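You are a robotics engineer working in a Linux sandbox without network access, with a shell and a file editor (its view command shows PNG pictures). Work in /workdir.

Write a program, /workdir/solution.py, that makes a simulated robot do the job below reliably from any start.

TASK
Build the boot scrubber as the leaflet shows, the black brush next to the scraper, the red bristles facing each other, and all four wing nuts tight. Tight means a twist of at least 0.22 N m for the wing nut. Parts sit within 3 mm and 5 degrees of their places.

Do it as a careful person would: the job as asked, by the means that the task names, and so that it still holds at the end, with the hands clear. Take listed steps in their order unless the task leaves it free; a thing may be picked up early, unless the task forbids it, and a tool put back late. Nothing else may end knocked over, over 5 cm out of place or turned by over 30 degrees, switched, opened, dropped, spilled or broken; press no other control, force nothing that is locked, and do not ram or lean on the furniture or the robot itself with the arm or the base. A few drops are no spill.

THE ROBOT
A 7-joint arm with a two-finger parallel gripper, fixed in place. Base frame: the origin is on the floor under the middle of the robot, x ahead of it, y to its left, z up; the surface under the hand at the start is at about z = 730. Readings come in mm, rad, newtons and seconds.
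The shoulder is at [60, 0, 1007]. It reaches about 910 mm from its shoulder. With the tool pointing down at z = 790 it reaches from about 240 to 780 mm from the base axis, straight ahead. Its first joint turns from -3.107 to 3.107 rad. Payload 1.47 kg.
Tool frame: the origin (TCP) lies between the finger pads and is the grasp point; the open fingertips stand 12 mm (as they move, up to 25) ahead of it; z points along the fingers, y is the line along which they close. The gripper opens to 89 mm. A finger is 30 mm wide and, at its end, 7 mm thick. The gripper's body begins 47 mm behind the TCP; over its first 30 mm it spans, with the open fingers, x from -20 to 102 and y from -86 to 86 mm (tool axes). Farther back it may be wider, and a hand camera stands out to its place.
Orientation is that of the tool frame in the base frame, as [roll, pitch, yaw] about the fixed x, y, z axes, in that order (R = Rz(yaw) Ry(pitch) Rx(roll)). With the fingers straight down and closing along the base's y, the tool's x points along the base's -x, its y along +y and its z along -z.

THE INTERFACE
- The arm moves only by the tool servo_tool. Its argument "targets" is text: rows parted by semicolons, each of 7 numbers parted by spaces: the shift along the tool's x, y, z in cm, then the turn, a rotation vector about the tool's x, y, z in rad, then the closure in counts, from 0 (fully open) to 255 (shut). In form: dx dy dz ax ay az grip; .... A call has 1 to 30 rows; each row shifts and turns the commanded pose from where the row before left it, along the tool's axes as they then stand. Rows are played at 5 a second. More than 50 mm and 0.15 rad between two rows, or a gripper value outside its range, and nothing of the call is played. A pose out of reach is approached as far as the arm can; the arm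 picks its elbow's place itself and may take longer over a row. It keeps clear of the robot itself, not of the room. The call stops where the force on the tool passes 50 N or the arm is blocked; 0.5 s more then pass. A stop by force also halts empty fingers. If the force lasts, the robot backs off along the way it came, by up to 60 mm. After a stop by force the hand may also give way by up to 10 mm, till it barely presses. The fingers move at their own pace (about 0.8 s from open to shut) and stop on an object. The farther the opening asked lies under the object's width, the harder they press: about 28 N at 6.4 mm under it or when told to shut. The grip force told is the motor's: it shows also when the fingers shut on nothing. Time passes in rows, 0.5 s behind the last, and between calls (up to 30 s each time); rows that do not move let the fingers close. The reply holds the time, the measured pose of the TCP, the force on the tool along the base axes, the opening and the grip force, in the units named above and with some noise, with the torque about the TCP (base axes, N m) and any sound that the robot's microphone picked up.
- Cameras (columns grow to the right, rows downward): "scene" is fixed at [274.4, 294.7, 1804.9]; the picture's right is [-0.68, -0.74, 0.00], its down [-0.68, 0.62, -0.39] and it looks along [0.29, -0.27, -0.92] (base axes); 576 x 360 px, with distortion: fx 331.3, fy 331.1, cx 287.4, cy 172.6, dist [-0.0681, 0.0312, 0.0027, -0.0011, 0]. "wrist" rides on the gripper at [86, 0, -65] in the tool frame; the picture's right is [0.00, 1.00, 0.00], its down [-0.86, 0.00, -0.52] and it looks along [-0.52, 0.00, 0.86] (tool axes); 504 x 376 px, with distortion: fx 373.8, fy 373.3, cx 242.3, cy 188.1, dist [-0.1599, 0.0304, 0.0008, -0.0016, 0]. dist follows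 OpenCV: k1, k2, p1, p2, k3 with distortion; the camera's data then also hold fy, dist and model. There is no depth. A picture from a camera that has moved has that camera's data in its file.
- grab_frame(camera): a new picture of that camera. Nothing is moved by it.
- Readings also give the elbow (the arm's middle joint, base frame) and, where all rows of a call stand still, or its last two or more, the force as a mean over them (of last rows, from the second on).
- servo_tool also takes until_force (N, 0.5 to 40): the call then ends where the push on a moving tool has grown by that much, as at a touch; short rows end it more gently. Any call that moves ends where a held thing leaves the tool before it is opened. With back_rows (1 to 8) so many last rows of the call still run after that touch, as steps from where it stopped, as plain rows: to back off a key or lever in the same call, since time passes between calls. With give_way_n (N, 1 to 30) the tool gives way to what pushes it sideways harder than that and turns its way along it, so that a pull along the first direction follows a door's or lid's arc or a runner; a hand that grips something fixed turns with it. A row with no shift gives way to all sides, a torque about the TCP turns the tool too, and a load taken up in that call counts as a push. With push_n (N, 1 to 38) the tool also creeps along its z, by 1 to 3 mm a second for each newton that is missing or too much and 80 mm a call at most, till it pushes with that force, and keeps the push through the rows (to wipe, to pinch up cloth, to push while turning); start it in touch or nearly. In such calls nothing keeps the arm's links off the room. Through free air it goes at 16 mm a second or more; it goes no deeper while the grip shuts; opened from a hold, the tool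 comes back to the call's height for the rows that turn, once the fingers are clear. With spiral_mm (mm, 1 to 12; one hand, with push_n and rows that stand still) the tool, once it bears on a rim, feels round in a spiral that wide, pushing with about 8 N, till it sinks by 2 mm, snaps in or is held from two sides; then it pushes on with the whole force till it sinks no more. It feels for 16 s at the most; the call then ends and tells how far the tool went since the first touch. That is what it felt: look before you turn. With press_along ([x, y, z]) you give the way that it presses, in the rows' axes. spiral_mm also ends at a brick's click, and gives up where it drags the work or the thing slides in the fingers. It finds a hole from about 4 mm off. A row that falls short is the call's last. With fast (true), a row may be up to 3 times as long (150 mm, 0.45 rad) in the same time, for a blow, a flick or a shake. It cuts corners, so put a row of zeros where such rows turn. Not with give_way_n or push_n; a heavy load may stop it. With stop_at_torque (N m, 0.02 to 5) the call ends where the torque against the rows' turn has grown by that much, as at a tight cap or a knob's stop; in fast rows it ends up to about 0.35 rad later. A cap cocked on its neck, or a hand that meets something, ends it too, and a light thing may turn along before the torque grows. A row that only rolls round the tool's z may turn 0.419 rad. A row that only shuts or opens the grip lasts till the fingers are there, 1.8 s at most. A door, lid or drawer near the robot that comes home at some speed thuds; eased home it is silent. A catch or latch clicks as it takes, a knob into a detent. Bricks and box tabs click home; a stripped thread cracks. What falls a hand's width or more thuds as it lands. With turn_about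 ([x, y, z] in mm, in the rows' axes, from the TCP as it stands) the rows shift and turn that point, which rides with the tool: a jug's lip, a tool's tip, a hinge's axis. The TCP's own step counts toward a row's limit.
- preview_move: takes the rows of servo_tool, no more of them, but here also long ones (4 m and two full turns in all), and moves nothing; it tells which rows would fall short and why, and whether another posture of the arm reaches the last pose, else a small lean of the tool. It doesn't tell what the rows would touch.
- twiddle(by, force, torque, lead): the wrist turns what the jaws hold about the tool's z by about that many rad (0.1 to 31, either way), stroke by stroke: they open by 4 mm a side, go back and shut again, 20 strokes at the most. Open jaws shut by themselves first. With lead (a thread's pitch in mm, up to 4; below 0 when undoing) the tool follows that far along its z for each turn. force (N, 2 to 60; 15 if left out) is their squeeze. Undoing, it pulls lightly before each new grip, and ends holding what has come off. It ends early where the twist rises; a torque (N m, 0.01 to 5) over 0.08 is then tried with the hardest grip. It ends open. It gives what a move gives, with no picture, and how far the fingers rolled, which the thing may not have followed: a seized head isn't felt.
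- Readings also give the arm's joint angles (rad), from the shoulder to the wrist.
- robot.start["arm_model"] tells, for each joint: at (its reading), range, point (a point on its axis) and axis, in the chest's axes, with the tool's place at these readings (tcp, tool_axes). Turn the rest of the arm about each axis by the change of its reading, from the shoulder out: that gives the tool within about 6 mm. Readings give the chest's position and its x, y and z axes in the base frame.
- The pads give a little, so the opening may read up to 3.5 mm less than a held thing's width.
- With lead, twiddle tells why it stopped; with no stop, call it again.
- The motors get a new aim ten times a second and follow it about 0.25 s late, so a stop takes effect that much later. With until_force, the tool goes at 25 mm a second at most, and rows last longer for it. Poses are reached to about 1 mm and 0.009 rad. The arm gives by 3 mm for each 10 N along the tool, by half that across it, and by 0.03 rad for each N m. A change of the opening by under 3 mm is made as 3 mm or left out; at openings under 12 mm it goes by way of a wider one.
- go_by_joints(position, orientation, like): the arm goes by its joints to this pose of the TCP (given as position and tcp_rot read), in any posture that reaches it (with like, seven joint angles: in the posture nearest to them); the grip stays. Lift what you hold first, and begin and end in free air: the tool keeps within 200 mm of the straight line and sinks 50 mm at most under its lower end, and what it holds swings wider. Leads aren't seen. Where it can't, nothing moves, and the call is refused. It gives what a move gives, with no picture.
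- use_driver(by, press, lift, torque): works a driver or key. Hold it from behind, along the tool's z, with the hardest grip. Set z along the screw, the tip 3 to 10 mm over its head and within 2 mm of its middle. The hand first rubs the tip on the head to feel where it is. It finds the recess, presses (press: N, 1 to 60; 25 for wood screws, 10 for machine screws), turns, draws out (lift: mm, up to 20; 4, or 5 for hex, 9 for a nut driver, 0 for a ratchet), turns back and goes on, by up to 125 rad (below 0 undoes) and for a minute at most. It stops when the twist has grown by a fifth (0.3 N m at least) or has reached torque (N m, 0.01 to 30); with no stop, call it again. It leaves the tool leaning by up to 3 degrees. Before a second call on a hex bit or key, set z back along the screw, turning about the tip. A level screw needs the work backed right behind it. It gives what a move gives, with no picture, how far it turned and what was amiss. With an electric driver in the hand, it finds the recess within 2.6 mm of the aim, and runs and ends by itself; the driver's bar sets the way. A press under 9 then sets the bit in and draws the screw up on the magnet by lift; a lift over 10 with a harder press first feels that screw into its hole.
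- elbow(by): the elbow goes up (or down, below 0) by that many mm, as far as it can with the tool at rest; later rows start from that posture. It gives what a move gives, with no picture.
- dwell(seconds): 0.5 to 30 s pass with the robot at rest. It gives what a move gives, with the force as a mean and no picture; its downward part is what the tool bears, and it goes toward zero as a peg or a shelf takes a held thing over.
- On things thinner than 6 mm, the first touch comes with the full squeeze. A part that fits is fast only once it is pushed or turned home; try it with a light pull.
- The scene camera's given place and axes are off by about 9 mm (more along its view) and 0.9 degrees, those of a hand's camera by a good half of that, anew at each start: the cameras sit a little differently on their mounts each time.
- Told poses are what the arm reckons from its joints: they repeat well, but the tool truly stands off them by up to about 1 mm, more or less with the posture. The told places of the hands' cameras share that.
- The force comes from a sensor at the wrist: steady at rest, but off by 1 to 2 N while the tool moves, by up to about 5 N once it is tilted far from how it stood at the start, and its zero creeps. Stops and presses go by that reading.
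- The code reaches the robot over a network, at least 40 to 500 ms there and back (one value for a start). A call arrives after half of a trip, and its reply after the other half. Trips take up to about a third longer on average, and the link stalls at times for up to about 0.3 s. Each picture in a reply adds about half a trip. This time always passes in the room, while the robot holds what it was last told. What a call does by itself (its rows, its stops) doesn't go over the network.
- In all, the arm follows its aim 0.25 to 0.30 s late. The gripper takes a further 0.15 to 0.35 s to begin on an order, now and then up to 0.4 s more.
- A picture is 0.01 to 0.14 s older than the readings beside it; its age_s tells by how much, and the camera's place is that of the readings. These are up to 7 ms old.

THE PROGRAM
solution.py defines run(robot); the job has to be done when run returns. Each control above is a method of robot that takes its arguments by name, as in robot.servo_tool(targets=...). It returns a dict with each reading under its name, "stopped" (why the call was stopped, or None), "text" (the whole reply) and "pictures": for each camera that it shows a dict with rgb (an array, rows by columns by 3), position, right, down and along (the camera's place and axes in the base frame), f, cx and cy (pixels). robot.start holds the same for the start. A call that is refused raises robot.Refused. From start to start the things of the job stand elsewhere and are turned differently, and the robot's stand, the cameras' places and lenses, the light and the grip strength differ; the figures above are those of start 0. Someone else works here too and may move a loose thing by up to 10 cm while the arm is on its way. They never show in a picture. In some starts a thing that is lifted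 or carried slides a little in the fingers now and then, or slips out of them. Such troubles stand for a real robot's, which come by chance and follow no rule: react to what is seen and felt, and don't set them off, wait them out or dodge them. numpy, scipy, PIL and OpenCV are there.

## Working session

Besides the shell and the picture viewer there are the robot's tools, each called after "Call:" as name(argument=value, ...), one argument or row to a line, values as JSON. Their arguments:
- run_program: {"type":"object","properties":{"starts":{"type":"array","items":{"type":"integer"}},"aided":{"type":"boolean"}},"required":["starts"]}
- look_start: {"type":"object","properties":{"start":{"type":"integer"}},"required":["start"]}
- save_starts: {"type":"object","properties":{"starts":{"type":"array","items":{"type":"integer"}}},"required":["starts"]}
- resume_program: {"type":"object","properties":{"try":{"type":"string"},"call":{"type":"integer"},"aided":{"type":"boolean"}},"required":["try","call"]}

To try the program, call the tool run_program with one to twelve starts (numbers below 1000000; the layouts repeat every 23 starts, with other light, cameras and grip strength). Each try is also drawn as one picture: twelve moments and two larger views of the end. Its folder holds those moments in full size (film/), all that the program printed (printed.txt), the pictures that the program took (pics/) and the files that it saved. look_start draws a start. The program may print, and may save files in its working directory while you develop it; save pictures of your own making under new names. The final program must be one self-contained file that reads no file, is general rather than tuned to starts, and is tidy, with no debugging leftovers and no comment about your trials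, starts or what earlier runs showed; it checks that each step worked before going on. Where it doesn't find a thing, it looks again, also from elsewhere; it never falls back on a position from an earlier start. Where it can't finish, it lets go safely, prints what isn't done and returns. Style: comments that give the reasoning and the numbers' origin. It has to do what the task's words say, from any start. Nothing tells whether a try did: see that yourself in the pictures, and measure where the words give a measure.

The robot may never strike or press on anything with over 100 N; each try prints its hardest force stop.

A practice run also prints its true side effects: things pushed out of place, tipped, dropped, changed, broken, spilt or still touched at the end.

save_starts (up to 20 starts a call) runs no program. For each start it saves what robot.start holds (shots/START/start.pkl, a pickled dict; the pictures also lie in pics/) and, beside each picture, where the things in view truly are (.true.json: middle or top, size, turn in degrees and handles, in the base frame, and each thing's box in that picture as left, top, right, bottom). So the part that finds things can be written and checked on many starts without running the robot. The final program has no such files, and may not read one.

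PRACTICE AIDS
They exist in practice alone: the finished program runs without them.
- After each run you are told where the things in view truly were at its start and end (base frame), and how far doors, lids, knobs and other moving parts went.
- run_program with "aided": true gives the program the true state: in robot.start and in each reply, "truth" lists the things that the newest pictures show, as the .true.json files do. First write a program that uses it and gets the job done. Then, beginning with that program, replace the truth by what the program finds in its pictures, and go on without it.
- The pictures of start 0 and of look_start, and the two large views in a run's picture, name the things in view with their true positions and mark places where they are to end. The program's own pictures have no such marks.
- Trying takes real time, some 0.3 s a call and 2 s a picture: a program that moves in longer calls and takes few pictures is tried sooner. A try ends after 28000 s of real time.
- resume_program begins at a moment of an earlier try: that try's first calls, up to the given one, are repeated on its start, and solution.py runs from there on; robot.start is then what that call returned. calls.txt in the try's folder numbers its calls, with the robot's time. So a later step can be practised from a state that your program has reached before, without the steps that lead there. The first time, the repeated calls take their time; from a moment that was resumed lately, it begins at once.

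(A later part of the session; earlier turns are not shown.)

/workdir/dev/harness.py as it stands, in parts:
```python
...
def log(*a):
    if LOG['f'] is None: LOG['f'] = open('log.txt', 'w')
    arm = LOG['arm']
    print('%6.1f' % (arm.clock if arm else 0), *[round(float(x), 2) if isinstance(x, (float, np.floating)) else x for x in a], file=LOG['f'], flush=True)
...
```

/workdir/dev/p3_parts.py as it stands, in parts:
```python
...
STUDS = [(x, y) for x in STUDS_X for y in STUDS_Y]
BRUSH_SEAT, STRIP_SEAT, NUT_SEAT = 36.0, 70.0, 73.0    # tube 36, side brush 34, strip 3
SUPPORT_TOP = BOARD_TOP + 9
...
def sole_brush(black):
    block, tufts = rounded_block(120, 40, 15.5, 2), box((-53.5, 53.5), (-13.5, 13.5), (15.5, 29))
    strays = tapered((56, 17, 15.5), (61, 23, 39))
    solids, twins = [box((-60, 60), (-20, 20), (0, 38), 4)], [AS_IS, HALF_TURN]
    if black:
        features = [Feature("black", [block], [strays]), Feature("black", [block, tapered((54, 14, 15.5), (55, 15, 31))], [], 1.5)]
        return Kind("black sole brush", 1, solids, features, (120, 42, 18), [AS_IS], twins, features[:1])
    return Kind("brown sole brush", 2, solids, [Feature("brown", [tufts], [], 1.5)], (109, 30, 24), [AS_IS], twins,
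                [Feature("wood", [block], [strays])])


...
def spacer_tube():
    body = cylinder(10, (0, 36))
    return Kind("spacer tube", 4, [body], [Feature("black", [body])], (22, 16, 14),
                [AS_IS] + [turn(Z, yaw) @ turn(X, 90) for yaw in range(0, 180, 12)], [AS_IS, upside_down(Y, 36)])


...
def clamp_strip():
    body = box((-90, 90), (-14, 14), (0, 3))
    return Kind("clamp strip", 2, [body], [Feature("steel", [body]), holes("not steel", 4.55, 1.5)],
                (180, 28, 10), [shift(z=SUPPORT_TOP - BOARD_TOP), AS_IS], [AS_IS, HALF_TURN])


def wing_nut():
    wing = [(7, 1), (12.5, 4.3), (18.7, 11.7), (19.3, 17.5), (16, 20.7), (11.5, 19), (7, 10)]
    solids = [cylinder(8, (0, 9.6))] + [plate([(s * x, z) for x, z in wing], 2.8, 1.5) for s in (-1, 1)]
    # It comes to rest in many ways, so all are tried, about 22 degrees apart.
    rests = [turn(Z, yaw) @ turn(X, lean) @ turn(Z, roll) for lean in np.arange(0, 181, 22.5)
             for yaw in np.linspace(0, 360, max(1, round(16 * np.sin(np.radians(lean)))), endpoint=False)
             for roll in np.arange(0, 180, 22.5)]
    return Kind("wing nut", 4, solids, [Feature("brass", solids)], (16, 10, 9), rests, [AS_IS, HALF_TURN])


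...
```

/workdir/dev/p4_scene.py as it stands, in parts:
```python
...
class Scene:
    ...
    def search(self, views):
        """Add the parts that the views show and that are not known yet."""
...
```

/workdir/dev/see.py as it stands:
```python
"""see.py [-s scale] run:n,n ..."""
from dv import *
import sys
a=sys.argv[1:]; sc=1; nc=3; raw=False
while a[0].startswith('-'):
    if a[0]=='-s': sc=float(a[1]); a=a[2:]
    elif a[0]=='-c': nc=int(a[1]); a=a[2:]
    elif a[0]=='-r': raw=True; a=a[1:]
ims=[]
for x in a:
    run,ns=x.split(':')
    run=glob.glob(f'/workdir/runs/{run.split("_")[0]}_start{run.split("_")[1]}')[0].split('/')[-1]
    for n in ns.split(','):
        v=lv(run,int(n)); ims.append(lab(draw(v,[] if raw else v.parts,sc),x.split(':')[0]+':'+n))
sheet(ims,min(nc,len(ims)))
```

```bash
cd /workdir/dev; cat > lg.py <<'E'
"""lg.py run_start [t0 [t1]] [-g regex] [-v regex]"""
import sys,re
a=sys.argv[1:]; g=v=None
if '-g' in a: i=a.index('-g'); g=a[i+1]; del a[i:i+2]
if '-v' in a: i=a.index('-v'); v=a[i+1]; del a[i:i+2]
r,s=a[0].split('_'); t0=float(a[1]) if len(a)>1 else 0; t1=float(a[2]) if len(a)>2 else 1e9
for l in open(f'/workdir/runs/{r}_start{s}/log.txt'):
    try: t=float(l.split()[0])
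    except Exception: print(l.rstrip()[:200]); continue
    if not t0<=t<=t1 or (g and not re.search(g,l)) or (v and re.search(v,l)): continue
    l=l.rstrip()
    for x,y in (('brown sole brush','brown'),('black sole brush','black'),('side brush','side'),('clamp strip','strip'),('spacer tube','tube'),('wing nut','nut'),(' yaw ',' y'),(' tilt ',' t'),(' roll ',' r'),('; the commanded pose is now the measured one',''),('stopped in row','row'),('| true','|'),(', ',' ')): l=l.replace(x,y)
    l=re.sub(r'\.0(?!\d)','',l); l=re.sub(r'\.(?=[ \]])','',l); l=re.sub(r' +',' ',l).replace('[ ','[').replace(' ]',']'); l=re.sub(r'(?<![\d.])-0(?![\d.])','0',l).replace(' xz 0','')
    print(l.strip()[:190])
E
python3 lg.py 012_1 20 -v found; python3 lg.py 012_3 440 -v found | head -40
```

```text
24.6 fetch brown [633.3 -357.7 761.2] y90 t0 call 16
40.7 not confirmed brown [633.3 -357.7 761.2] y90 t0 | [608 -314 760] y-88 t0
40.7 TROUBLE it is not where it was
43.7 fetch brown [607.3 -310.7 760.8] y90 t0 call 21
43.7 TROUBLE the hand cannot get at it
45.6 fetch brown [705.4 -357.9 760.9] y90 t0 call 22
48.7 seen 10 brown [705.2 -359.4 760.9] y90 t0 0.76 | [706 -359 760] y-90 t0
53 seen 11 brown [705.3 -358.2 760.8] y90 t0 0.81 | [706 -359 760] y-90 t0
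54.9 plan final y-90 t10 r0 w 40 58 cost 17.2 -> [684.2 -57.8 748.8] y-90 t10 r0
59.5 grip 40.1 off [-0.5 0 0.4 -0.1 -0.3 -0.1] f [0.1 0.2 0.2]
63.3 in hand 12 [1.8 -0.2 2.1 0 10.7 -0.2] 0.81 w 40.1 brown [684.3 -58.4 878.3] y90 t10 xz -10 | [685 -60 880] y-90 t0
69 touch at 0.23
71.8 spiral to [0.4 1.6 0] way 8.02 row 2: it sank and bears again or is held from two sides
71.8 lowered [0.4 1.6 0] drop 0 f [-0.3 -0.1 0.7] True
74.7 seated? 13 0.93 300 off [0.1 2 2.3] [0 -0.5 -0.6] | [685 -58 771] y-90 t4
80.5 seated? 14 0.96 272 off [-0.2 0 0.5] [0.5 -1.1 -0.5] | [685 -58 771] y-90 t4
80.5 fetch brown [601.7 -310.1 758.6] y89 t32 xz 3 call 45
82 seen 15 brown [607.4 -312.8 760.9] y92 t0 0.91 | [608 -314 760] y-88 t0
82 TROUBLE the hand cannot get at it
83.8 fetch brown [607.4 -312.8 760.9] y92 t0 call 48
88 seen 16 brown [607.6 -312.9 760.9] y92 t0 0.95 | [608 -314 760] y-88 t0
88 TROUBLE the hand cannot get at it
89.7 fetch brown [607.6 -312.9 760.9] y92 t0 call 51
92.2 seen 17 brown [607.3 -312.8 760.9] y91 t0 0.92 | [608 -314 760] y-88 t0
92.2 TROUBLE the hand cannot get at it
93.8 fetch brown [607.3 -312.8 760.9] y91 t0 call 54
96.3 seen 18 brown [607 -313.4 760.9] y91 t0 0.92 | [608 -314 760] y-88 t0
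96.3 TROUBLE the hand cannot get at it
97.9 fetch brown [607 -313.4 760.9] y91 t0 call 57
102.1 seen 19 brown [607.5 -312.8 760.9] y92 t0 0.95 | [608 -314 760] y-88 t0
102.1 TROUBLE the hand cannot get at it
103.8 fetch brown [607.5 -312.8 760.9] y92 t0 call 60
106.2 seen 20 brown [607.5 -313 760.9] y91 t0 0.93 | [608 -314 760] y-88 t0
106.2 TROUBLE the hand cannot get at it
107.9 fetch brown [607.5 -313 760.9] y91 t0 call 63
110.4 seen 21 brown [607.2 -312.3 760.9] y92 t0 0.92 | [608 -314 760] y-88 t0
110.4 TROUBLE the hand cannot get at it
112 fetch brown [607.2 -312.3 760.9] y92 t0 call 66
116.2 seen 22 brown [607.6 -312.5 760.9] y92 t0 0.94 | [608 -314 760] y-88 t0
116.2 TROUBLE the hand cannot get at it
117.9 fetch brown [607.6 -312.5 760.9] y92 t0 call 69
120.3 seen 23 brown [607.4 -312.8 760.9] y92 t0 0.93 | [608 -314 760] y-88 t0
120.3 TROUBLE the hand cannot get at it
122 fetch brown [607.4 -312.8 760.9] y92 t0 call 72
124.5 seen 24 brown [607.2 -313.2 760.9] y92 t0 0.92 | [608 -314 760] y-88 t0
124.5 TROUBLE the hand cannot get at it
126.2 fetch brown [607.2 -313.2 760.9] y92 t0 call 75
130.3 seen 25 brown [607.6 -312.6 760.9] y92 t0 0.95 | [608 -314 760] y-88 t0
130.3 TROUBLE the hand cannot get at it
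132.2 end 244.44
442.2 seated? 54 0.86 258 off [-1.3 3.2 3] [1.2 0 0] | [683 -187 801] y90 t1
442.2 NOT SEATED
442.2 fetch strip [696.5 61.7 752.3] y0 t0 call 249
447.2 seen 55 strip [696.2 61.8 751.3] y0 t0 0.87 | [698 63 751] y-90 t0
448.8 plan final y0 t0 r0 w 28 46 cost 25 -> [683.6 -18.1 817.8] y0 t0 r0
452.2 grip 0 off [0.1 1.8 -6.6 -0.1 0.2 0.2] f [-2 -1.3 6.8]
452.2 TROUBLE the fingers closed to 0 mm
455.6 fetch strip [696.8 -282 752.3] y0 t0 call 257
458.9 seen 56 strip [696.7 -282.1 750.9] y0 t0 0.87 | [698 -281 751] y-90 t0
460.6 plan final y0 t0 r0 w 28 46 cost 25 -> [683.6 -18.1 817.8] y0 t0 r0
462.5 TROUBLE the fingers met something
465.5 fetch strip [696.2 61.8 751.3] y0 t0 call 264
467.7 seen 57 strip [697 60.4 750.9] y0 t0 0.96 | [699 62 751] y-90 t0
474.3 seen 58 strip [697.1 60.4 750.9] y0 t0 0.91 | [699 62 751] y-90 t0
476.2 plan final y0 t0 r0 w 28 38 cost 40 -> [683.6 -18.1 817.8] y0 t0 r0
478.1 TROUBLE the fingers met something
480.9 fetch strip [696.7 -282.1 750.9] y0 t0 call 274
485 seen 59 strip [696.5 -281.9 751.1] y0 t0 0.94 | [698 -281 751] y-90 t0
489.8 seen 60 strip [696.5 -282 750.7] y0 t0 0.89 | [698 -281 751] y-90 t0
491.7 plan final y0 t0 r0 w 28 46 cost 25 -> [683.6 -18.1 817.8] y0 t0 r0
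495 grip 0 off [1.5 1.2 -7.1 -0.3 0.3 -0.1] f [-0.5 -0.6 8.6]
495 TROUBLE the fingers closed to 0 mm
498.4 fetch strip [697.1 60.4 750.9] y0 t0 call 285
501.4 seen 61 strip [697.2 60.5 750.9] y0 t0 0.98 | [699 62 751] y-90 t0
506.2 seen 62 strip [697.1 60.5 750.9] y0 t0 0.9 | [699 62 751] y-90 t0
508 plan final y0 t5 r0 w 28 46 cost 30 -> [683.6 -18.1 817.8] y0 t5 r0
509.9 TROUBLE the fingers met something
512.7 fetch strip [696.5 -282 750.7] y0 t0 call 294
515 seen 63 strip [696.8 -278.6 751] y-1 t0 0.98 | [698 -277 751] y-91 t0
515 TROUBLE the hand cannot get at it
517.1 fetch strip [697.1 60.5 750.9] y0 t0 call 297
519.6 seen 64 strip [697.3 60.3 751] y0 t0 0.89 | [699 62 751] y-90 t0
523.6 seen 65 strip [697.3 60.4 751.1] y0 t0 0.86 | [699 62 751] y-90 t0
525.5 plan final y0 t0 r0 w 28 38 cost 40 -> [683.6 -18.1 817.8] y0 t0 r0
527.6 TROUBLE the fingers met something
530.3 fetch strip [696.8 -278.6 751] y-1 t0 call 306
532.8 seen 66 strip [696.8 -278.6 751.1] y-1 t0 0.81 | [698 -277 751] y-91 t0
537.7 seen 67 strip [697 -278.5 750.8] y-1 t0 0.84 | [698 -277 751] y-91 t0
537.7 TROUBLE the hand cannot get at it
541.4 fetch strip [697.3 60.4 751.1] y0 t0 call 313
```

```bash
cd /workdir/dev; python3 lg.py 012_0 95 490 -v 'found|seen'
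```

```text
98.6 seated? 14 0.85 210 off [0.3 -1.4 -0.2] [0 0.7 -0.6] | [747 -9 767] y-90 t0
98.6 fetch black [802.1 -286.8 760.7] y32 t0 call 48
107.8 plan stage y-144 t-30 r-8 w 44 70 cost 146 -> [403.9 -110.9 730.4] y-24 t-30 r-8
113.6 grip 41.2 off [0.1 -0.2 -0.5 -0.3 -0.1 -0.1] f [0.4 -0.1 -0.6]
119.2 in hand 16 [1.6 -0.2 0.2 0 -0.3 -0.1] 0.79 w 41.2 black [405 -110.9 901.2] y152 t1 xz 1 | [404 -109 901] y151 t1
125.9 put down [0.1 0.2 0 0.1 0 -0.1] dz -0.03 True
129.3 fetch black [403.9 -111.1 749.4] y152 t0 call 63
139.2 plan final y-28 t10 r0 w 40 58 cost 17.2 -> [623.6 -10.2 748.5] y-90 t10 r0
144.3 grip 39.9 off [0 0.2 0.5 0.2 0.1 0] f [0.8 0.2 -0.4]
149.4 in hand 18 [0.3 -0.1 0 0 0 0] 0.75 w 39.9 black [623.4 -10.5 879.5] y90 t0 | [623 -9 879] y90 t0
157.7 lowered [-0.1 -0.1 4.7] drop 1.25 f [-1.4 -0.4 3.7] False
161.3 seated? 19 0.83 430 off [-0.2 -0.3 5.4] [-0.1 1.5 0] | [623 -9 767] y90 t0
168.8 seated? 20 0.87 354 off [0.1 1.2 4] [0.7 1 -0.1] | [623 -9 767] y90 t0
168.8 NOT SEATED
168.8 fetch scraper [573.2 -309.1 765.4] y90 t0 call 82
178.6 plan final y90 t0 r0 w 4 22 cost 0 -> [575.6 -10.4 748.5] y-90 t0 r0
182.9 grip 4 off [0.3 0.5 -0.5 0.1 -0.1 0] f [0.1 0.2 -0.3]
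190.2 in hand 22 [-0.1 0 0 0 0 0] 0.87 w 4 scraper [575.8 -10 885.7] y-90 t0 | [575 -9 886] y90 t0
199 lowered [0.1 0.1 1.2] drop 0 f [0.4 -0.2 -2.2] False
202.4 seated? 23 0.79 316 off [0.2 0.3 -0.9] [-0.1 0.3 0.1] | [575 -9 773] y90 t0
202.4 fetch tube [524.1 25.6 759.5] y20 t0 call 98
213.6 plan final y-15 t0 r0 w 20 38 cost 0 -> [617.3 81.7 748.4] y13 t0 r0
217.5 grip 19.5 off [-0.1 0.2 -0.2 -0.1 -0.1 -0.1] f [0.1 -0.1 -0.1]
221.5 in hand 26 [-0.1 0 0.1 0 -0.1 0] 0.89 w 19.5 tube [617.2 81.9 879.5] y15 t0 | [616 83 879] y-67 t0
232.7 lowered [0.4 -0.5 3.3] drop 2.47 f [0 -0.1 -0.4] False
236.1 seated? 27 0.92 114 off [0.5 -0.5 -0.8] [0.4 0 -0.4] | [617 82 766] y-63 t0
236.1 fetch tube [533.8 289 759.4] y36 t0 call 116
246.1 plan final y30 t0 r0 w 20 38 cost 0 -> [753.3 82.2 748.4] y13 t0 r0
250.3 grip 19.1 off [0.1 0.1 0.1 -0.1 0 -0.1] f [0.2 -0.3 -0.3]
254.7 in hand 30 [-0.3 0 0.1 0 -0.1 0] 0.76 w 19.1 tube [743.1 80.7 879.1] y-30 t0 | [742 82 879] y-107 t0
266 lowered [0 0 4.9] drop 2.78 f [0.3 -0.2 -0.2] False
269.3 seated? 31 0.56 114 off [1.3 -0.4 -0.3] [0.1 0.1 -0.2] | [754 83 766] y-102 t0
269.3 fetch tube [571.7 244.8 759.5] y6 t0 call 134
280.2 plan final y30 t0 r0 w 20 38 cost 0 -> [617.8 -102.3 748.5] y-16 t0 r0
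284.4 grip 19.5 off [0.1 -0.1 0.4 0 -0.1 0] f [0.1 -0.1 -0.1]
288.3 in hand 34 [0 0 0.2 0 -0.1 0] 0.93 w 19.5 tube [617.6 -102.8 879.6] y-60 t0 | [617 -102 879] y-50 t0
299.3 lowered [0.5 -0.1 4.5] drop 3.02 f [0.2 0 0.1] False
302.8 seated? 35 0.88 112 off [-0.5 0.1 -1.4] [0.1 0.2 -0.4] | [617 -101 766] y-47 t0
302.8 fetch tube [552.5 322.8 759.4] y-2 t0 call 152
314.2 plan final y30 t10 r0 w 20 38 cost 10 -> [753.8 -101.8 748.5] y-3 t10 r0
318.3 grip 18.8 off [-0.6 -0.2 -0.8 -0.1 0.1 0] f [0 -0.1 0.4]
323.2 in hand 38 [-0.2 -0.1 0 0 -0.1 0] 0.66 w 18.8 tube [753.5 -100 879.5] y-45 t0 | [753 -99 880] y156 t1
335.4 lowered [-0.8 -0.2 1.5] drop 0 f [0.6 -0.3 -0.2] False
338.6 seated? 39 0.9 112 off [-0.8 0.1 -0.9] [0.3 0 -0.5] | [753 -101 766] y153 t0
338.6 fetch side [698.9 243.9 758.6] y180 t0 call 170
346.7 plan final y0 t0 r0 w 57 75 cost 0 -> [685.3 82 784.4] y0 t0 r0
352 grip 56.8 off [0.2 0 0.4 0.1 -0.2 -0.2] f [0.1 -0.2 -0.1]
355.7 in hand 41 [-0.2 0 0 0 0 0] 0.81 w 56.8 side [685.4 68.2 878.4] y-180 t0 | [684 69 878] y-90 t0
365.1 lowered [0.9 -0.1 1.6] drop 0 f [0.2 -0.1 -1.4] False
368.5 seated? 42 0.89 242 off [1.2 -2.3 2.5] [1.7 1.2 0.4] | [684 69 801] y-90 t1
372.4 seated? 43 0.89 224 off [0.6 -1.8 3.4] [2.2 -0.9 -0.1] | [684 69 801] y-90 t1
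372.4 NOT SEATED
372.4 fetch side [698.7 335.4 758.5] y-180 t0 call 188
380.1 plan final y180 t-5 r0 w 57 75 cost 5 -> [685.8 -102 784.5] y0 t-5 r0
385.2 grip 56.8 off [-0.2 0.5 0.6 -0.1 -0.2 -0.2] f [0.8 0.1 -0.1]
391.1 in hand 45 [-0.5 0.1 0.1 0.1 0 0.1] 0.86 w 56.8 side [684.8 -88.8 878] y0 t0 | [684 -87 878] y90 t1
400.8 lowered [-0.1 0 0.5] drop 0 f [1.2 -0.1 -1.8] False
404.1 seated? 46 0.89 230 off [1.2 2.4 2.6] [1.9 -1.3 -0.4] | [684 -87 801] y90 t1
407.7 seated? 47 0.85 266 off [-0.7 3.2 3.4] [1.1 0.4 -0.1] | [684 -87 801] y90 t1
407.7 NOT SEATED
407.7 fetch strip [698.4 162.1 752.8] y0 t0 call 206
423 plan final y0 t-1 r0 w 28 46 cost 25 -> [685.3 82 818.4] y0 t0 r0
427.1 grip 28.1 off [-0.1 0.6 -1.1 -0.1 0 0.1] f [1.3 -0.3 2.1]
430.8 in hand 50 [-0.3 0 0.1 0 0 -0.1] 0.91 w 28.1 strip [683.8 82.1 865.4] y0 t0 | [684 83 866] y-90 t1
438.4 lowered [-0.5 -0.3 3] drop 1.76 f [-0.1 -0.3 -0.8] False
441.4 seated? 51 0.73 408 off [1.4 -0.5 -0.5] [0.2 0.5 0] | [685 83 819] y-90 t0
441.4 fetch strip [698.4 -182.3 752.6] y0 t0 call 226
450.2 plan final y0 t0 r0 w 28 46 cost 7.2 -> [685.9 -102 818.5] y0 t0 r0
454.4 grip 28.1 off [1.1 0.1 -4 0.2 0.2 0.2] f [0.5 -0.1 4.6]
459 in hand 53 [0.6 0 0.2 0 -0.3 -0.1] 0.79 w 28.1 strip [686.6 -103 862.7] y0 t1 xz -1 | [686 -102 863] y-90 t1
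467.6 lowered [0.5 -0.2 1.5] drop 0 f [0.1 -0.1 -1.5] False
470.7 seated? 54 0.74 392 off [-0.4 -1 -1.6] [0 0.9 -0.1] | [686 -102 820] y-90 t1
470.7 fetch nut [429.5 -212.9 728.6] y-167 t87 xz 10 call 242
473.9 TROUBLE the hand cannot get at it
476.8 fetch nut [482.7 -239.8 738.1] y-12 t87 xz 22 call 245
478.4 TROUBLE the hand cannot get at it
481.3 fetch nut [447.9 -327.3 728.5] y-156 t87 xz 18 call 248
```

```bash
cd /workdir/dev; python3 lg.py 012_0 478 760 | cut -c1-170; python3 lg.py 012_0 760 -g 'TROUBLE|plan|seated|put down' | cut -c1-150
```

```text
478.4 seen 56 nut [483 -239.9 736.7] y-13 t87 xz 20 0.89 | [483 -239 739] y167 t85
478.4 TROUBLE the hand cannot get at it
481.3 fetch nut [447.9 -327.3 728.5] y-156 t87 xz 18 call 248
483.1 seen 57 nut [448.8 -323.7 736.3] y27 t104 0.9 | [449 -323 738] y27 t90
488.7 seen 58 nut [449.1 -324 738] y27 t90 xz 1 0.92 | [449 -323 738] y27 t90
491.8 plan stage y-63 t0 r0 w 39.59 51.59 cost 34.5 -> [537.6 -207.3 744.2] y-63 t70 r0
496.6 grip 38.9 off [-0.5 -0.1 -0.4 0.1 -0.1 0] f [0.4 -0.2 -0.4]
502.8 in hand 59 [-0.1 0.1 0 -0.1 -0.1 0] 0.93 w 38.9 nut [538.9 -210.4 919.2] y28 t20 | [538 -209 919] y26 t20
509.8 put down [1.3 0.4 -0.1 -0.1 -0.3 0.1] dz 1.29 True
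513.4 fetch nut [538.9 -211 751.9] y28 t0 call 264
519.5 seen 60 nut [535.3 -207.9 751.9] y28 t0 0.9 | [535 -207 751] y28 t0
526.9 seen 61 nut [535.3 -208.1 751.9] y28 t0 0.92 | [535 -207 751] y28 t0
529.7 plan final y-152 t0 r0 w 3 18 cost 0 -> [617.9 -102.2 828.5] y-15 t0 r0
533.4 grip 3.6 off [0.1 0.2 -0.4 0.3 0.1 -0.1] f [0.3 0 -0.5]
539.2 in hand 62 [-0.5 0 -0.1 0 0 0] 0.73 w 3.6 nut [617.1 -101.6 872.7] y165 t0 | [616 -101 872] y165 t1
546.7 lowered [0.4 0.2 2.1] drop 0 f [0.2 -0.1 -0.3] False
556.4 stroke 0 2.77 [618.8 -101.7 864.3] f [-1.2 1.6 -0.5] t [3 3 2] w 13.2 None
565.7 stroke 1 2.74 [617.7 -102 862.7] f [0.3 1.6 0.3] t [4 5 2] w 13.5 None
574 stroke 2 2.74 [618.2 -102 861.9] f [0.3 1.3 -0.2] t [5 9 2] w 12.9 None
583.1 stroke 3 2.74 [618.3 -101.8 861.1] f [-0.9 1.2 0] t [5 10 3] w 13.2 None
593.3 stroke 4 2.73 [618 -102 860.1] f [0.4 1.6 0.7] t [6 4 2] w 13.5 None
601.5 stroke 5 2.75 [617.3 -102.2 859.6] f [-1.2 1.6 0.6] t [5 9 2] w 12.9 None
610.7 stroke 6 2.73 [617.2 -102.4 859.1] f [-2 1.6 2.6] t [6 11 2] w 13.2 None
619.7 stroke 7 2.73 [617.4 -102.3 858.1] f [-1.9 1.2 2.6] t [5 7 3] w 13.5 None
628.8 stroke 8 2.72 [617.8 -102.2 857.5] f [-2.4 1.3 3.6] t [3 10 2] w 13.2 None
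637.9 stroke 9 2.72 [617.4 -102.2 856.9] f [-1.1 2.1 2.8] t [7 8 1] w 13.5 None
647.9 stroke 10 2.71 [617.6 -102.1 856.5] f [-3.5 1.6 4.9] t [6 14 3] w 12.9 None
657.3 stroke 11 2.71 [619.1 -102 856.1] f [-0.3 1 0] t [-1 8 1] w 12.9 None
664.9 stroke 12 0.43 [618.5 -102.5 856] f [0.5 -0.5 0.7] t [-6 11 0] w 12.9 row 4: the torque grew by the amount asked
666.6 shut 7.6 f [-0.1 -0.3 0] t [2 4 0]
668.8 tighten 0.53 f [0.4 0.1 -0.5] t [0 7 8] w 7.9 row 4: the torque grew by the amount asked
672 seated? 63 0.83 120 off [0.1 0.2 -0.4] [-0.7 -0.4 5.7] | [617 -101 831] y144 t0
672 fetch nut [463.7 -387.7 726.9] y-80 t89 xz 2 call 326
674.7 seen 64 nut [466.8 -380.4 734.4] y-82 t90 xz -2 0.95 | [467 -380 738] y-81 t90
681.6 seen 65 nut [467 -380.9 738.1] y-82 t90 xz 1 0.94 | [467 -380 738] y-81 t90
684.1 plan stage y-172 t0 r0 w 39.6 51.6 cost 30 -> [446.8 -291.2 732.5] y8 t75 r0
688.8 grip 38.9 off [-0.1 -0.3 0.1 0.2 0 -0.1] f [0.5 -0.2 -0.1]
691.6 swing refused [436.5 -292.7 971] y8 t75 r0 [-0.74 0.26 -0.04 1.72 0.01 1.16 2.22] [-1.08 -0.06 0 2.51 1.66 1.15 -2.42]
701.5 in hand 66 [-0.6 0.1 -0.2 0 -0.2 0] 0.92 w 38.9 nut [448.9 -290.5 952.7] y99 t15 | [448 -290 952] y99 t15
708.4 put down [1.9 -0.6 0 -0.2 -0.2 0.3] dz 1.87 True
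712.1 fetch nut [449.7 -290.1 741] y99 t0 call 344
718.1 seen 67 nut [446.5 -291.3 741] y99 t0 0.72 | [446 -291 740] y99 t0
718.1 found nut [431.3 -208 736] y17 t92 xz -3 0.93 | [432 -208 738] y16 t90
723.9 seen 68 nut [446.8 -291.7 740.9] y99 t0 0.78 | [446 -291 740] y99 t0
726.9 plan final y-81 t0 r0 w 3 18 cost 0 -> [753.3 82.2 828.4] y0 t0 r0
730.6 grip 3.6 off [-0.3 -0.5 -0.2 0 0.2 -0.1] f [0.5 -0.3 0.8]
736.1 in hand 69 [-0.2 0 0 0 0 0] 0.75 w 3.6 nut [745.7 80.3 872] y-180 t0 | [745 81 872] y180 t0
744.1 lowered [0 -0.1 2.1] drop 0 f [0.9 -0.1 -0.4] False
753.5 stroke 0 2.81 [753.4 81.7 864] f [2.6 -0.9 -0.3] t [-6 7 3] w 13.2 None
869.1 seated? 70 0.71 120 off [0.5 -0.3 -0.9] [-1.3 -0.3 4.2] | [753 83 831] y155 t0
881.2 plan stage y-75 t0 r0 w 39.6 51.6 cost 30 grounded -> [447.1 -152.7 732.5] y45 t75 r0
903 put down [2 -0.1 -0.4 0 -0.2 -0.1] dz 2.05 True
920.4 plan final y-44 t0 r0 w 3 18 cost 0 -> [617.3 81.8 828.4] y15 t0 r0
1060.5 seated? 77 0.64 122 off [0.3 -0.3 -0.4] [-3.2 -0.3 1.9] | [617 83 831] y173 t0
1066.5 TROUBLE the hand cannot get at it
1073.6 TROUBLE the hand cannot get at it
1079 TROUBLE the hand cannot get at it
1084.3 TROUBLE the hand cannot get at it
1092.8 TROUBLE the hand cannot get at it
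1098.3 TROUBLE the hand cannot get at it
1103.7 TROUBLE the hand cannot get at it
1110.6 TROUBLE the hand cannot get at it
1115.7 TROUBLE the hand cannot get at it
1121.2 TROUBLE the hand cannot get at it
1129.5 TROUBLE the hand cannot get at it
1135 TROUBLE the hand cannot get at it
1140.7 TROUBLE the hand cannot get at it
1147.7 TROUBLE the hand cannot get at it
1152.8 TROUBLE the hand cannot get at it
1159.5 TROUBLE the hand cannot get at it
1166.8 TROUBLE the hand cannot get at it
1172.2 TROUBLE the hand cannot get at it
```

```bash
cd /workdir/dev; cat > tr.py <<'E'
import sys,re
r,s=sys.argv[1].split('_'); a,b=map(int,sys.argv[2:4])
for l in open(f'/workdir/runs/{r}_start{s}/trace.txt'):
    if a<=int(l.split()[0])<=b:
        l=l.replace('servo_tool ','').replace(', ',' ').replace("'",'').replace('; the commanded pose is now the measured one','').replace(' []','').replace(' {}','')
        if len(sys.argv)<5: l=re.sub(r' q \[.* (\S+)\]',r' q7 \1',l)
        print(l.strip()[:200])
E
python3 tr.py 012_3 251 263; python3 tr.py 012_3 270 273;  python3 tr.py 012_0 229 233; python3 lg.py 012_20 -g 'TROUBLE|grip.*strip|SOUND|hand.*strip|lowered|seated' -v 'cannot' | tail -32|cut -c1-140; ls ../runs/012_start3/film
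```

```text
251 447.2 4 [697.4 63.4 792.8] f [0.6 -0.2 0.8] t [0.02 0.09 -0.01] w 46.3 0.1 q7 0.11
253 448.8 1 [697.4 63.3 793.0] f [0.7 -0.5 0.5] t [0.07 0.11 -0.01] w 46.3 0.0 q7 0.11
254 450.8 5 {until_force: 6} [697.8 64.1 773.3] f [0.1 0.1 0.9] t [-0.01 0.06 -0.04] w 46.3 0.0 q7 0.11 stopped in row 5: the force on the tool changed by as much as was aske
255 452.2 1 [697.5 61.5 776.9] f [-2.0 -1.3 6.8] t [0.03 -0.03 -0.02] w 0.0 20.8 q7 0.1
256 453.9 1 [697.7 61.0 778.0] f [-0.5 -1.4 3.6] t [0.07 0.1 -0.01] w 19.6 0.0 q7 0.1
257 455.6 4 [697.3 62.9 885.3] f [0.5 -0.3 0.3] t [0.05 0.08 -0.01] w 20.0 0.0 q7 0.1
258 457.4 go_by_joints  [693.8 -279.5 885.2] f [0.5 -0.3 1.0] t [0.01 0.08 -0.02] w 20.0 0.2 q7 -0.44
259 458.9 4 [697.3 -280.8 793.0] f [0.7 -0.3 0.2] t [0.04 0.11 0.0] w 46.1 0.1 q7 -0.42
261 460.6 1 [697.6 -280.8 791.5] f [0.5 0.2 0.3] t [-0.04 0.08 -0.01] w 46.1 0.1 q7 -0.42
262 462.5 5 {until_force: 6} [697.8 -281.1 773.9] f [0.7 -1.0 1.7] t [0.14 0.12 0.01] w 46.1 0.0 q7 -0.42 stopped in row 5: the force on the tool changed by as much as was aske
263 464.0 1 [697.5 -280.7 774.9] f [1.9 -1.6 1.6] t [0.2 0.16 -0.08] w 54.7 0.1 q7 -0.42
271 476.2 1 [697.5 61.8 792.9] f [0.1 -0.1 0.3] t [0.01 0.03 0.0] w 37.9 0.0 q7 0.09
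272 478.1 5 {until_force: 6} [698.1 62.6 774.7] f [-0.5 0.8 1.5] t [-0.06 0.02 -0.05] w 37.9 0.0 q7 0.1 stopped in row 5: the force on the tool changed by as much as was aske
273 479.4 1 [697.6 63.9 774.8] f [1.4 2.7 0.1] t [-0.06 0.11 0.05] w 46.3 0.1 q7 0.1
230 450.2 1 [714.6 -181.7 792.2] f [-0.3 0.0 -0.3] t [0.0 -0.04 -0.01] w 45.9 0.1 q7 -0.28
231 452.1 5 {until_force: 6} [715.9 -181.9 774.3] f [-1.0 -0.6 4.8] t [0.36 -0.01 0.07] w 46.5 1.3 q7 -0.29
232 454.4 1 [716.3 -181.4 774.1] f [0.5 -0.1 4.6] t [0.11 -0.03 -0.01] w 28.1 28.3 q7 -0.28
233 456.4 5 [715.2 -181.4 886.5] f [0.2 0.1 -1.3] t [-0.01 0.02 -0.01] w 28.1 27.8 q7 -0.28
517.1 TROUBLE it is not where it was
532.5 TROUBLE it is not where it was
536.9 TROUBLE it is not where it was
556.5 TROUBLE it is not where it was
575.6 TROUBLE it would not go in
606.6 TROUBLE it would not go in
647.9 lowered [0.2 -0.3 3.1] drop 1.01 f [0 0 0] False
651 seated? 93 0.9 114 off [0.5 -0.6 -1] [0.3 1.3 -0.1] | [753 -101 766] y27 t0
676.3 lowered [0.8 0.1 5] drop 0 f [-1.5 0.6 3.8] False
679.6 seated? 96 0.75 222 off [0.8 -2.8 0.6] [1.4 -1.1 -0.6] | [685 70 804] y-90 t3
707.5 lowered [0 0.1 32.1] drop 0 f [0.1 -0.8 -2.1] True
710.1 seated? 99 0.87 212 off [1.6 2.2 2.2] [1.2 -0.8 -0.2] | [685 -87 801] y90 t2
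713.3 seated? 100 0.89 254 off [-0.4 3.1 3.5] [0.8 0 -0.2] | [685 -87 801] y90 t2
723.1 TROUBLE the fingers met something
745.8 TROUBLE the fingers met something
761.6 TROUBLE the fingers met something
782.5 in hand 109 [-0.5 0 0.1 0 -0.3 0.1] 0.87 w 28.1 strip [683.1 83.4 862.8] y0 t1 xz -1 | [685 84 864] y-90 t1
791.6 in hand 110 [-0.1 0 0 0 -0.2 0] 0.87 w 28.1 strip [683.7 83.2 862.5] y0 t0 | [686 83 864] y-90 t1
798.8 in hand 111 [0 0 0 0 -0.1 0] 0.88 w 28.1 strip [683.7 83.5 862.7] y0 t0 | [686 84 864] y-90 t1
807.1 in hand 112 [0 0 0 0 -0.1 0] 0.86 w 28.1 strip [683.4 83.6 862.7] y0 t0 | [686 84 864] y-90 t1
814.7 lowered [1 0.3 3.2] drop 0.07 f [-1.5 -0.3 1.6] False
817.4 seated? 113 0.81 378 off [1.6 0.1 1.4] [-1.8 -0.5 0] | [685 83 822] y-90 t3
830 TROUBLE the fingers met something
843.8 TROUBLE the fingers met something
860.7 TROUBLE the fingers met something
876 TROUBLE the fingers met something
890.6 TROUBLE the fingers met something
906.3 TROUBLE the fingers met something
922 TROUBLE the fingers met something
935.9 TROUBLE the fingers met something
952.2 TROUBLE the fingers met something
967.4 TROUBLE the fingers met something
00_0s.png
01_36s.png
02_71s.png
03_100s.png
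04_127s.png
05_169s.png
06_211s.png
07_266s.png
08_329s.png
09_434s.png
10_536s.png
11_633s.png
```

```bash
cd /workdir/dev; python3 lg.py 012_20 275 650 | cut -c1-150 | awk 'NR<=62'; python3 lg.py 012_3 170 390 -g 'TROUBLE|put|stage|SOUND|touch|spiral|NOT|not c'| cut -c1-150
```

```text
275.9 found scraper [571.6 -308.7 764.6] y90 t0 0.94 | [573 -309 766] y-90 t0
275.9 fetch scraper [571.6 -308.7 764.6] y90 t0 call 146
282.2 seen 44 scraper [571.5 -309.1 764.6] y90 t0 0.97 | [573 -309 766] y-90 t0
284.9 plan final y-90 t0 r0 w 4 22 cost 0 -> [573.4 -9.1 747.9] y-90 t0 r0
289 grip 4.2 off [-0.5 0.2 -1 0 -0.1 0.1] f [0.9 -0.2 0]
293.4 in hand 45 [-0.1 0 0 0 -0.1 0] 0.84 w 4.2 scraper [573.5 -10.8 883.4] y90 t0 | [575 -11 885] y-90 t0
302.3 lowered [0 0 1.9] drop 0 f [0.1 -0.3 -2.1] False
305.8 seated? 46 0.69 306 off [0.1 0.1 -0.5] [0.1 0.2 0.1] | [575 -9 773] y-90 t0
305.8 fetch tube [517.1 118.5 759.1] y-9 t0 call 162
309.3 seen 47 tube [517.6 118.7 758.9] y-6 t0 1 | [519 119 759] y37 t0
314.3 seen 48 tube [517.5 118.9 758.8] y2 t0 1 | [519 119 759] y37 t0
316.6 plan final y15 t0 r0 w 20 38 cost 0 -> [615.3 82.9 747.9] y13 t0 r0
320.5 grip 18.2 off [-0.6 0.3 0.4 -0.2 -0.1 0.2] f [0.1 -0.1 0]
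323.9 in hand 49 [-0.4 0 0 0 -0.1 0] 0.96 w 18.2 tube [615.1 82.5 878.8] y0 t0 | [616 83 879] y36 t0
334.2 lowered [-0.1 -0.4 2.8] drop 1.82 f [0.6 -0.1 0.2] False
337.3 seated? 50 0.77 112 off [-0.1 -0.6 -0.2] [-0.1 -0.1 0.2] | [617 83 766] y37 t0
337.3 fetch tube [530.7 289.5 758.8] y21 t0 call 180
340.3 seen 51 tube [531.3 289.5 758.8] y0 t0 1 | [533 290 759] y-90 t0
345.4 seen 52 tube [531.3 289.7 758.6] y4 t0 1 | [533 290 759] y-90 t0
347.5 plan final y30 t0 r0 w 20 38 cost 0 -> [751.3 83.1 747.8] y11 t0 r0
351.4 grip 19.4 off [-0.2 0 -0.4 -0.2 0.2 -0.1] f [0.3 0 0.1]
355.3 in hand 53 [-0.3 0 0 0 0 0] 0.72 w 19.4 tube [743 82 879.6] y-15 t0 | [745 82 880] y-109 t0
365.4 lowered [-0.3 0.2 3.5] drop 2.39 f [0.4 -0.1 0.1] False
368.8 seated? 54 0.44 112 off [-0.2 0 0.1] [-0.2 -0.1 0] | [753 83 766] y-101 t0
371.9 seated? 55 0.64 110 off [-0.3 0.1 -0.1] [-1.3 0.4 -0.1] | [753 83 766] y-101 t0
371.9 fetch tube [565.7 248.5 758.9] y0 t0 call 200
375.1 seen 56 tube [566.2 248.6 758.8] y15 t0 1 | [568 249 759] y27 t0
379.5 seen 57 tube [566.2 248.8 758.5] y-1 t0 0.96 | [568 249 759] y27 t0
381.8 plan final y30 t0 r0 w 20 38 cost 0 -> [615.5 -101.1 748] y-13 t0 r0
385.4 grip 20.1 off [0.1 -0.3 -0.1 -0.1 -0.1 0] f [0.6 -0.3 0.3]
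389.8 in hand 58 [-0.5 0 -0.1 0 0 0] 0.89 w 20.1 tube [614.5 -101.3 878] y-45 t0 | [617 -101 879] y-17 t0
400.1 lowered [-0.2 0 4.4] drop 2.68 f [0.4 0 -0.2] False
403.3 seated? 59 0.8 112 off [-0.1 -0.4 -0.9] [0.1 0.3 0.1] | [617 -101 766] y-18 t0
403.3 fetch tube [545.8 406.2 739.6] y1 t90 call 218
405.8 seen 60 tube [546.1 406.7 739.6] y1 t90 xz -1 0.94 | [548 407 739] y1 t90
412.7 seen 61 tube [546.2 406.8 739.3] y1 t90 xz -8 0.75 | [548 407 739] y1 t90
414.8 plan stage y91 t-20 r0 w 20 38 cost 2 -> [446 290.7 765.9] y-9 t70 r0
418.7 grip 18.2 off [0.1 -0.4 0.2 -0.1 0.2 0] f [0.3 0.9 1.3]
425.7 in hand 62 [-4.7 0.2 8.3 0 -7.7 0] 0.83 w 18.2 tube [449.8 290 891.4] y-91 t172 xz -1 | [448 291 899] y-31 t0
430.2 put down [7 0.4 -1.3 -0.1 -0.2 0] dz 7.11 True
433.4 fetch tube [446.2 290.2 747.7] y-91 t180 call 234
439.4 seen 63 tube [465.4 286.2 739.7] y92 t90 0.95 | [467 287 739] y-88 t90
444.5 seen 64 tube [465.6 286.5 739.4] y92 t90 xz -5 0.81 | [467 287 739] y-88 t90
446.5 plan stage y2 t-20 r0 w 20 38 cost 2 -> [446.2 190.7 729.9] y82 t70 r0
450.4 grip 18.2 off [-0.3 0.2 0.3 -0.1 0 0] f [0.2 0.1 0.6]
457.2 in hand 65 [0 0 0 0 0 0] 0.72 w 18.2 tube [446.2 190.5 924] y166 t0 | [448 191 924] y59 t0
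463.9 put down [-0.2 0 0 0 0.2 0] dz -0.2 True
467.1 fetch tube [446.1 190.6 747.8] y166 t0 call 251
472.7 seen 66 tube [446.1 191 747.8] y2 t0 1 | [448 191 748] y59 t0
477.6 seen 67 tube [446.4 190.8 747.7] y4 t0 1 | [448 191 748] y59 t0
479.8 plan final y30 t0 r0 w 20 38 cost 0 -> [751.5 -100.9 748] y-4 t0 r0
483.5 grip 19.4 off [0.3 0.2 -0.1 -0.1 0 0.2] f [0.6 -0.3 0.2]
487.9 in hand 68 [-0.2 0 0 0 0 0] 0.85 w 19.4 tube [741.6 -99.6 878.3] y-30 t0 | [743 -99 879] y24 t0
487.9 TROUBLE it would not go in
491.6 in hand 69 [0 0 0 0 0 0] 0.68 w 19.4 tube [446.5 -70 878.3] y-30 t0 | [448 -70 879] y24 t0
498 put down [0.8 -0.2 0.6 -0.1 0.1 0] dz -0.59 True
501.2 fetch tube [447.3 -69.2 748] y-30 t0 call 270
504 seen 70 tube [446.5 -69.3 748] y-31 t0 0.93 | [448 -69 748] y24 t0
508.5 not confirmed tube [446.5 -69.3 748] y-31 t0 | [461 -9 748] y24 t0
508.5 TROUBLE it is not where it was
514.1 found tube [455.8 -1.2 739.9] y25 t90 0.53 | [461 -9 748] y24 t0
514.1 fetch tube [455.8 -1.2 739.9] y25 t90 call 279
179 NOT SEATED
225.5 touch at -1.18
238.2 spiral to [-0.5 0.3 5.9] way 87.14 None
286.3 touch at -0.76
294.9 spiral to [-1 0 6.2] way 86.9 None
309.3 plan stage y-7 t-20 r0 w 20 38 cost 2 -> [446.3 169.5 729.8] y-47 t70 r0
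324.4 put down [0.2 -0.1 0.3 -0.1 0.1 0.2] dz 0.11 True
388.2 NOT SEATED
```

```bash
cd /workdir/dev; python3 lg.py 012_20 514 650 | cut -c1-130 | grep -v fetch | head -30;  python3 lg.py 012_20 150 276 -v 'found|seen' | cut -c1-130 | tail -8; python3 see.py -c 4 012_1:12 012_20:62,68,71 012_0:19,42,56,62; python3 tr.py 012_3 128 134
```

```text
514.1 found tube [455.8 -1.2 739.9] y25 t90 0.53 | [461 -9 748] y24 t0
517.1 not confirmed tube [455.8 -1.2 739.9] y25 t90 | [461 -9 748] y24 t0
517.1 found tube [563.5 -46.1 751] y0 t90 xz -2 0.6 | [617 -101 766] y-18 t0
517.1 TROUBLE it is not where it was
521.2 seen 74 tube [566.5 -48.3 752] y0 t91 xz -3 0.62 | [617 -101 766] y-18 t0
521.2 TROUBLE the hand cannot get at it
526 seen 75 tube [566.7 -48.3 753.7] y0 t92 xz -1 0.58 | [617 -101 766] y-18 t0
526 TROUBLE the hand cannot get at it
532.5 not confirmed tube [566.7 -48.3 753.7] y0 t92 xz -1 | [617 -101 766] y-18 t0
532.5 found tube [451.3 -3.6 739.9] y56 t90 xz -1 0.65 | [461 -9 748] y24 t0
532.5 TROUBLE it is not where it was
536.9 not confirmed tube [451.3 -3.6 739.9] y56 t90 xz -1 | [461 -9 748] y24 t0
536.9 found tube [562.8 -16.9 750.9] y0 t90 xz -1 0.58 | [617 -101 766] y-18 t0
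536.9 TROUBLE it is not where it was
540.3 seen 78 tube [566.2 -17.2 750.1] y0 t90 xz -1 0.61 | [617 -101 766] y-18 t0
540.3 TROUBLE the hand cannot get at it
545.1 seen 79 tube [566.8 -16.7 757.9] y0 t90 xz -1 0.57 | [617 -101 766] y-18 t0
545.1 TROUBLE the hand cannot get at it
551.8 seen 80 tube [566.9 -15.2 757.9] y0 t90 xz -1 0.51 | [617 -101 766] y-18 t0
551.8 TROUBLE the hand cannot get at it
556.5 not confirmed tube [566.9 -15.2 757.9] y0 t90 xz -1 | [617 -101 766] y-18 t0
556.5 found tube [459.4 -9.1 747.9] y-2 t0 1 | [461 -9 748] y24 t0
556.5 TROUBLE it is not where it was
560.5 seen 82 tube [459.8 -8.9 747.9] y-7 t0 1 | [461 -9 748] y24 t0
564.9 seen 83 tube [459.7 -9.1 747.8] y3 t0 1 | [461 -9 748] y24 t0
567.1 plan final y0 t0 r0 w 20 38 cost 0 -> [751.5 -100.9 748] y-3 t0 r0
571 grip 18.2 off [0.3 0.3 -0.1 0.1 0.2 0.1] f [0.4 -0.2 0.2]
575.6 in hand 84 [-0.4 0 0.1 0 -0.1 0] 0.93 w 18.2 tube [741.7 -100.4 878.6] y0 t0 | [743 -100 879] y21 t0
575.6 TROUBLE it would not go in
579.3 in hand 85 [-0.1 0 0 0 0 0] 0.72 w 18.2 tube [446.5 -69.1 879.2] y0 t0 | [448 -69 879] y21 t0
217.2 not confirmed scraper [807.7 158.8 757.6] y91 t13 xz 2 | [573 -309 766] y-90 t0
217.2 TROUBLE it is not where it was
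233.7 fetch scraper [727.5 610.2 756.4] y0 t31 call 118
233.7 TROUBLE the hand cannot get at it
237.1 fetch scraper [727.5 610.2 756.4] y0 t31 call 119
238.8 not confirmed scraper [727.5 610.2 756.4] y0 t31 | [573 -309 766] y-90 t0
238.8 TROUBLE it is not where it was
275.9 fetch scraper [571.6 -308.7 764.6] y90 t0 call 146
128 250.0 1 [433.8 -44.8 804.8] f [0.6 -0.4 0.2] t [0.05 0.08 -0.01] w 37.7 0.0 q7 -0.12
129 252.1 7 {until_force: 6} [434.4 -44.9 772.6] f [0.4 0.1 0.5] t [-0.02 0.06 -0.01] w 37.7 0.0 q7 -0.12
130 253.6 1 [434.5 -44.9 772.7] f [0.4 0.1 0.4] t [-0.02 0.07 -0.01] w 19.6 26.9 q7 -0.12
131 255.2 5 [434.5 -44.9 903.3] f [0.6 -0.2 0.0] t [0.03 0.1 -0.01] w 19.6 26.8 q7 -0.11
132 256.9 go_by_joints  [617.0 -16.7 903.7] f [0.4 -0.4 0.3] t [0.05 0.06 -0.01] w 19.6 27.6 q7 0.03
134 258.1 1 [616.7 -17.1 892.8] f [0.2 -0.1 -0.1] t [0.01 0.03 -0.01] w 19.6 27.6 q7 0.03
```

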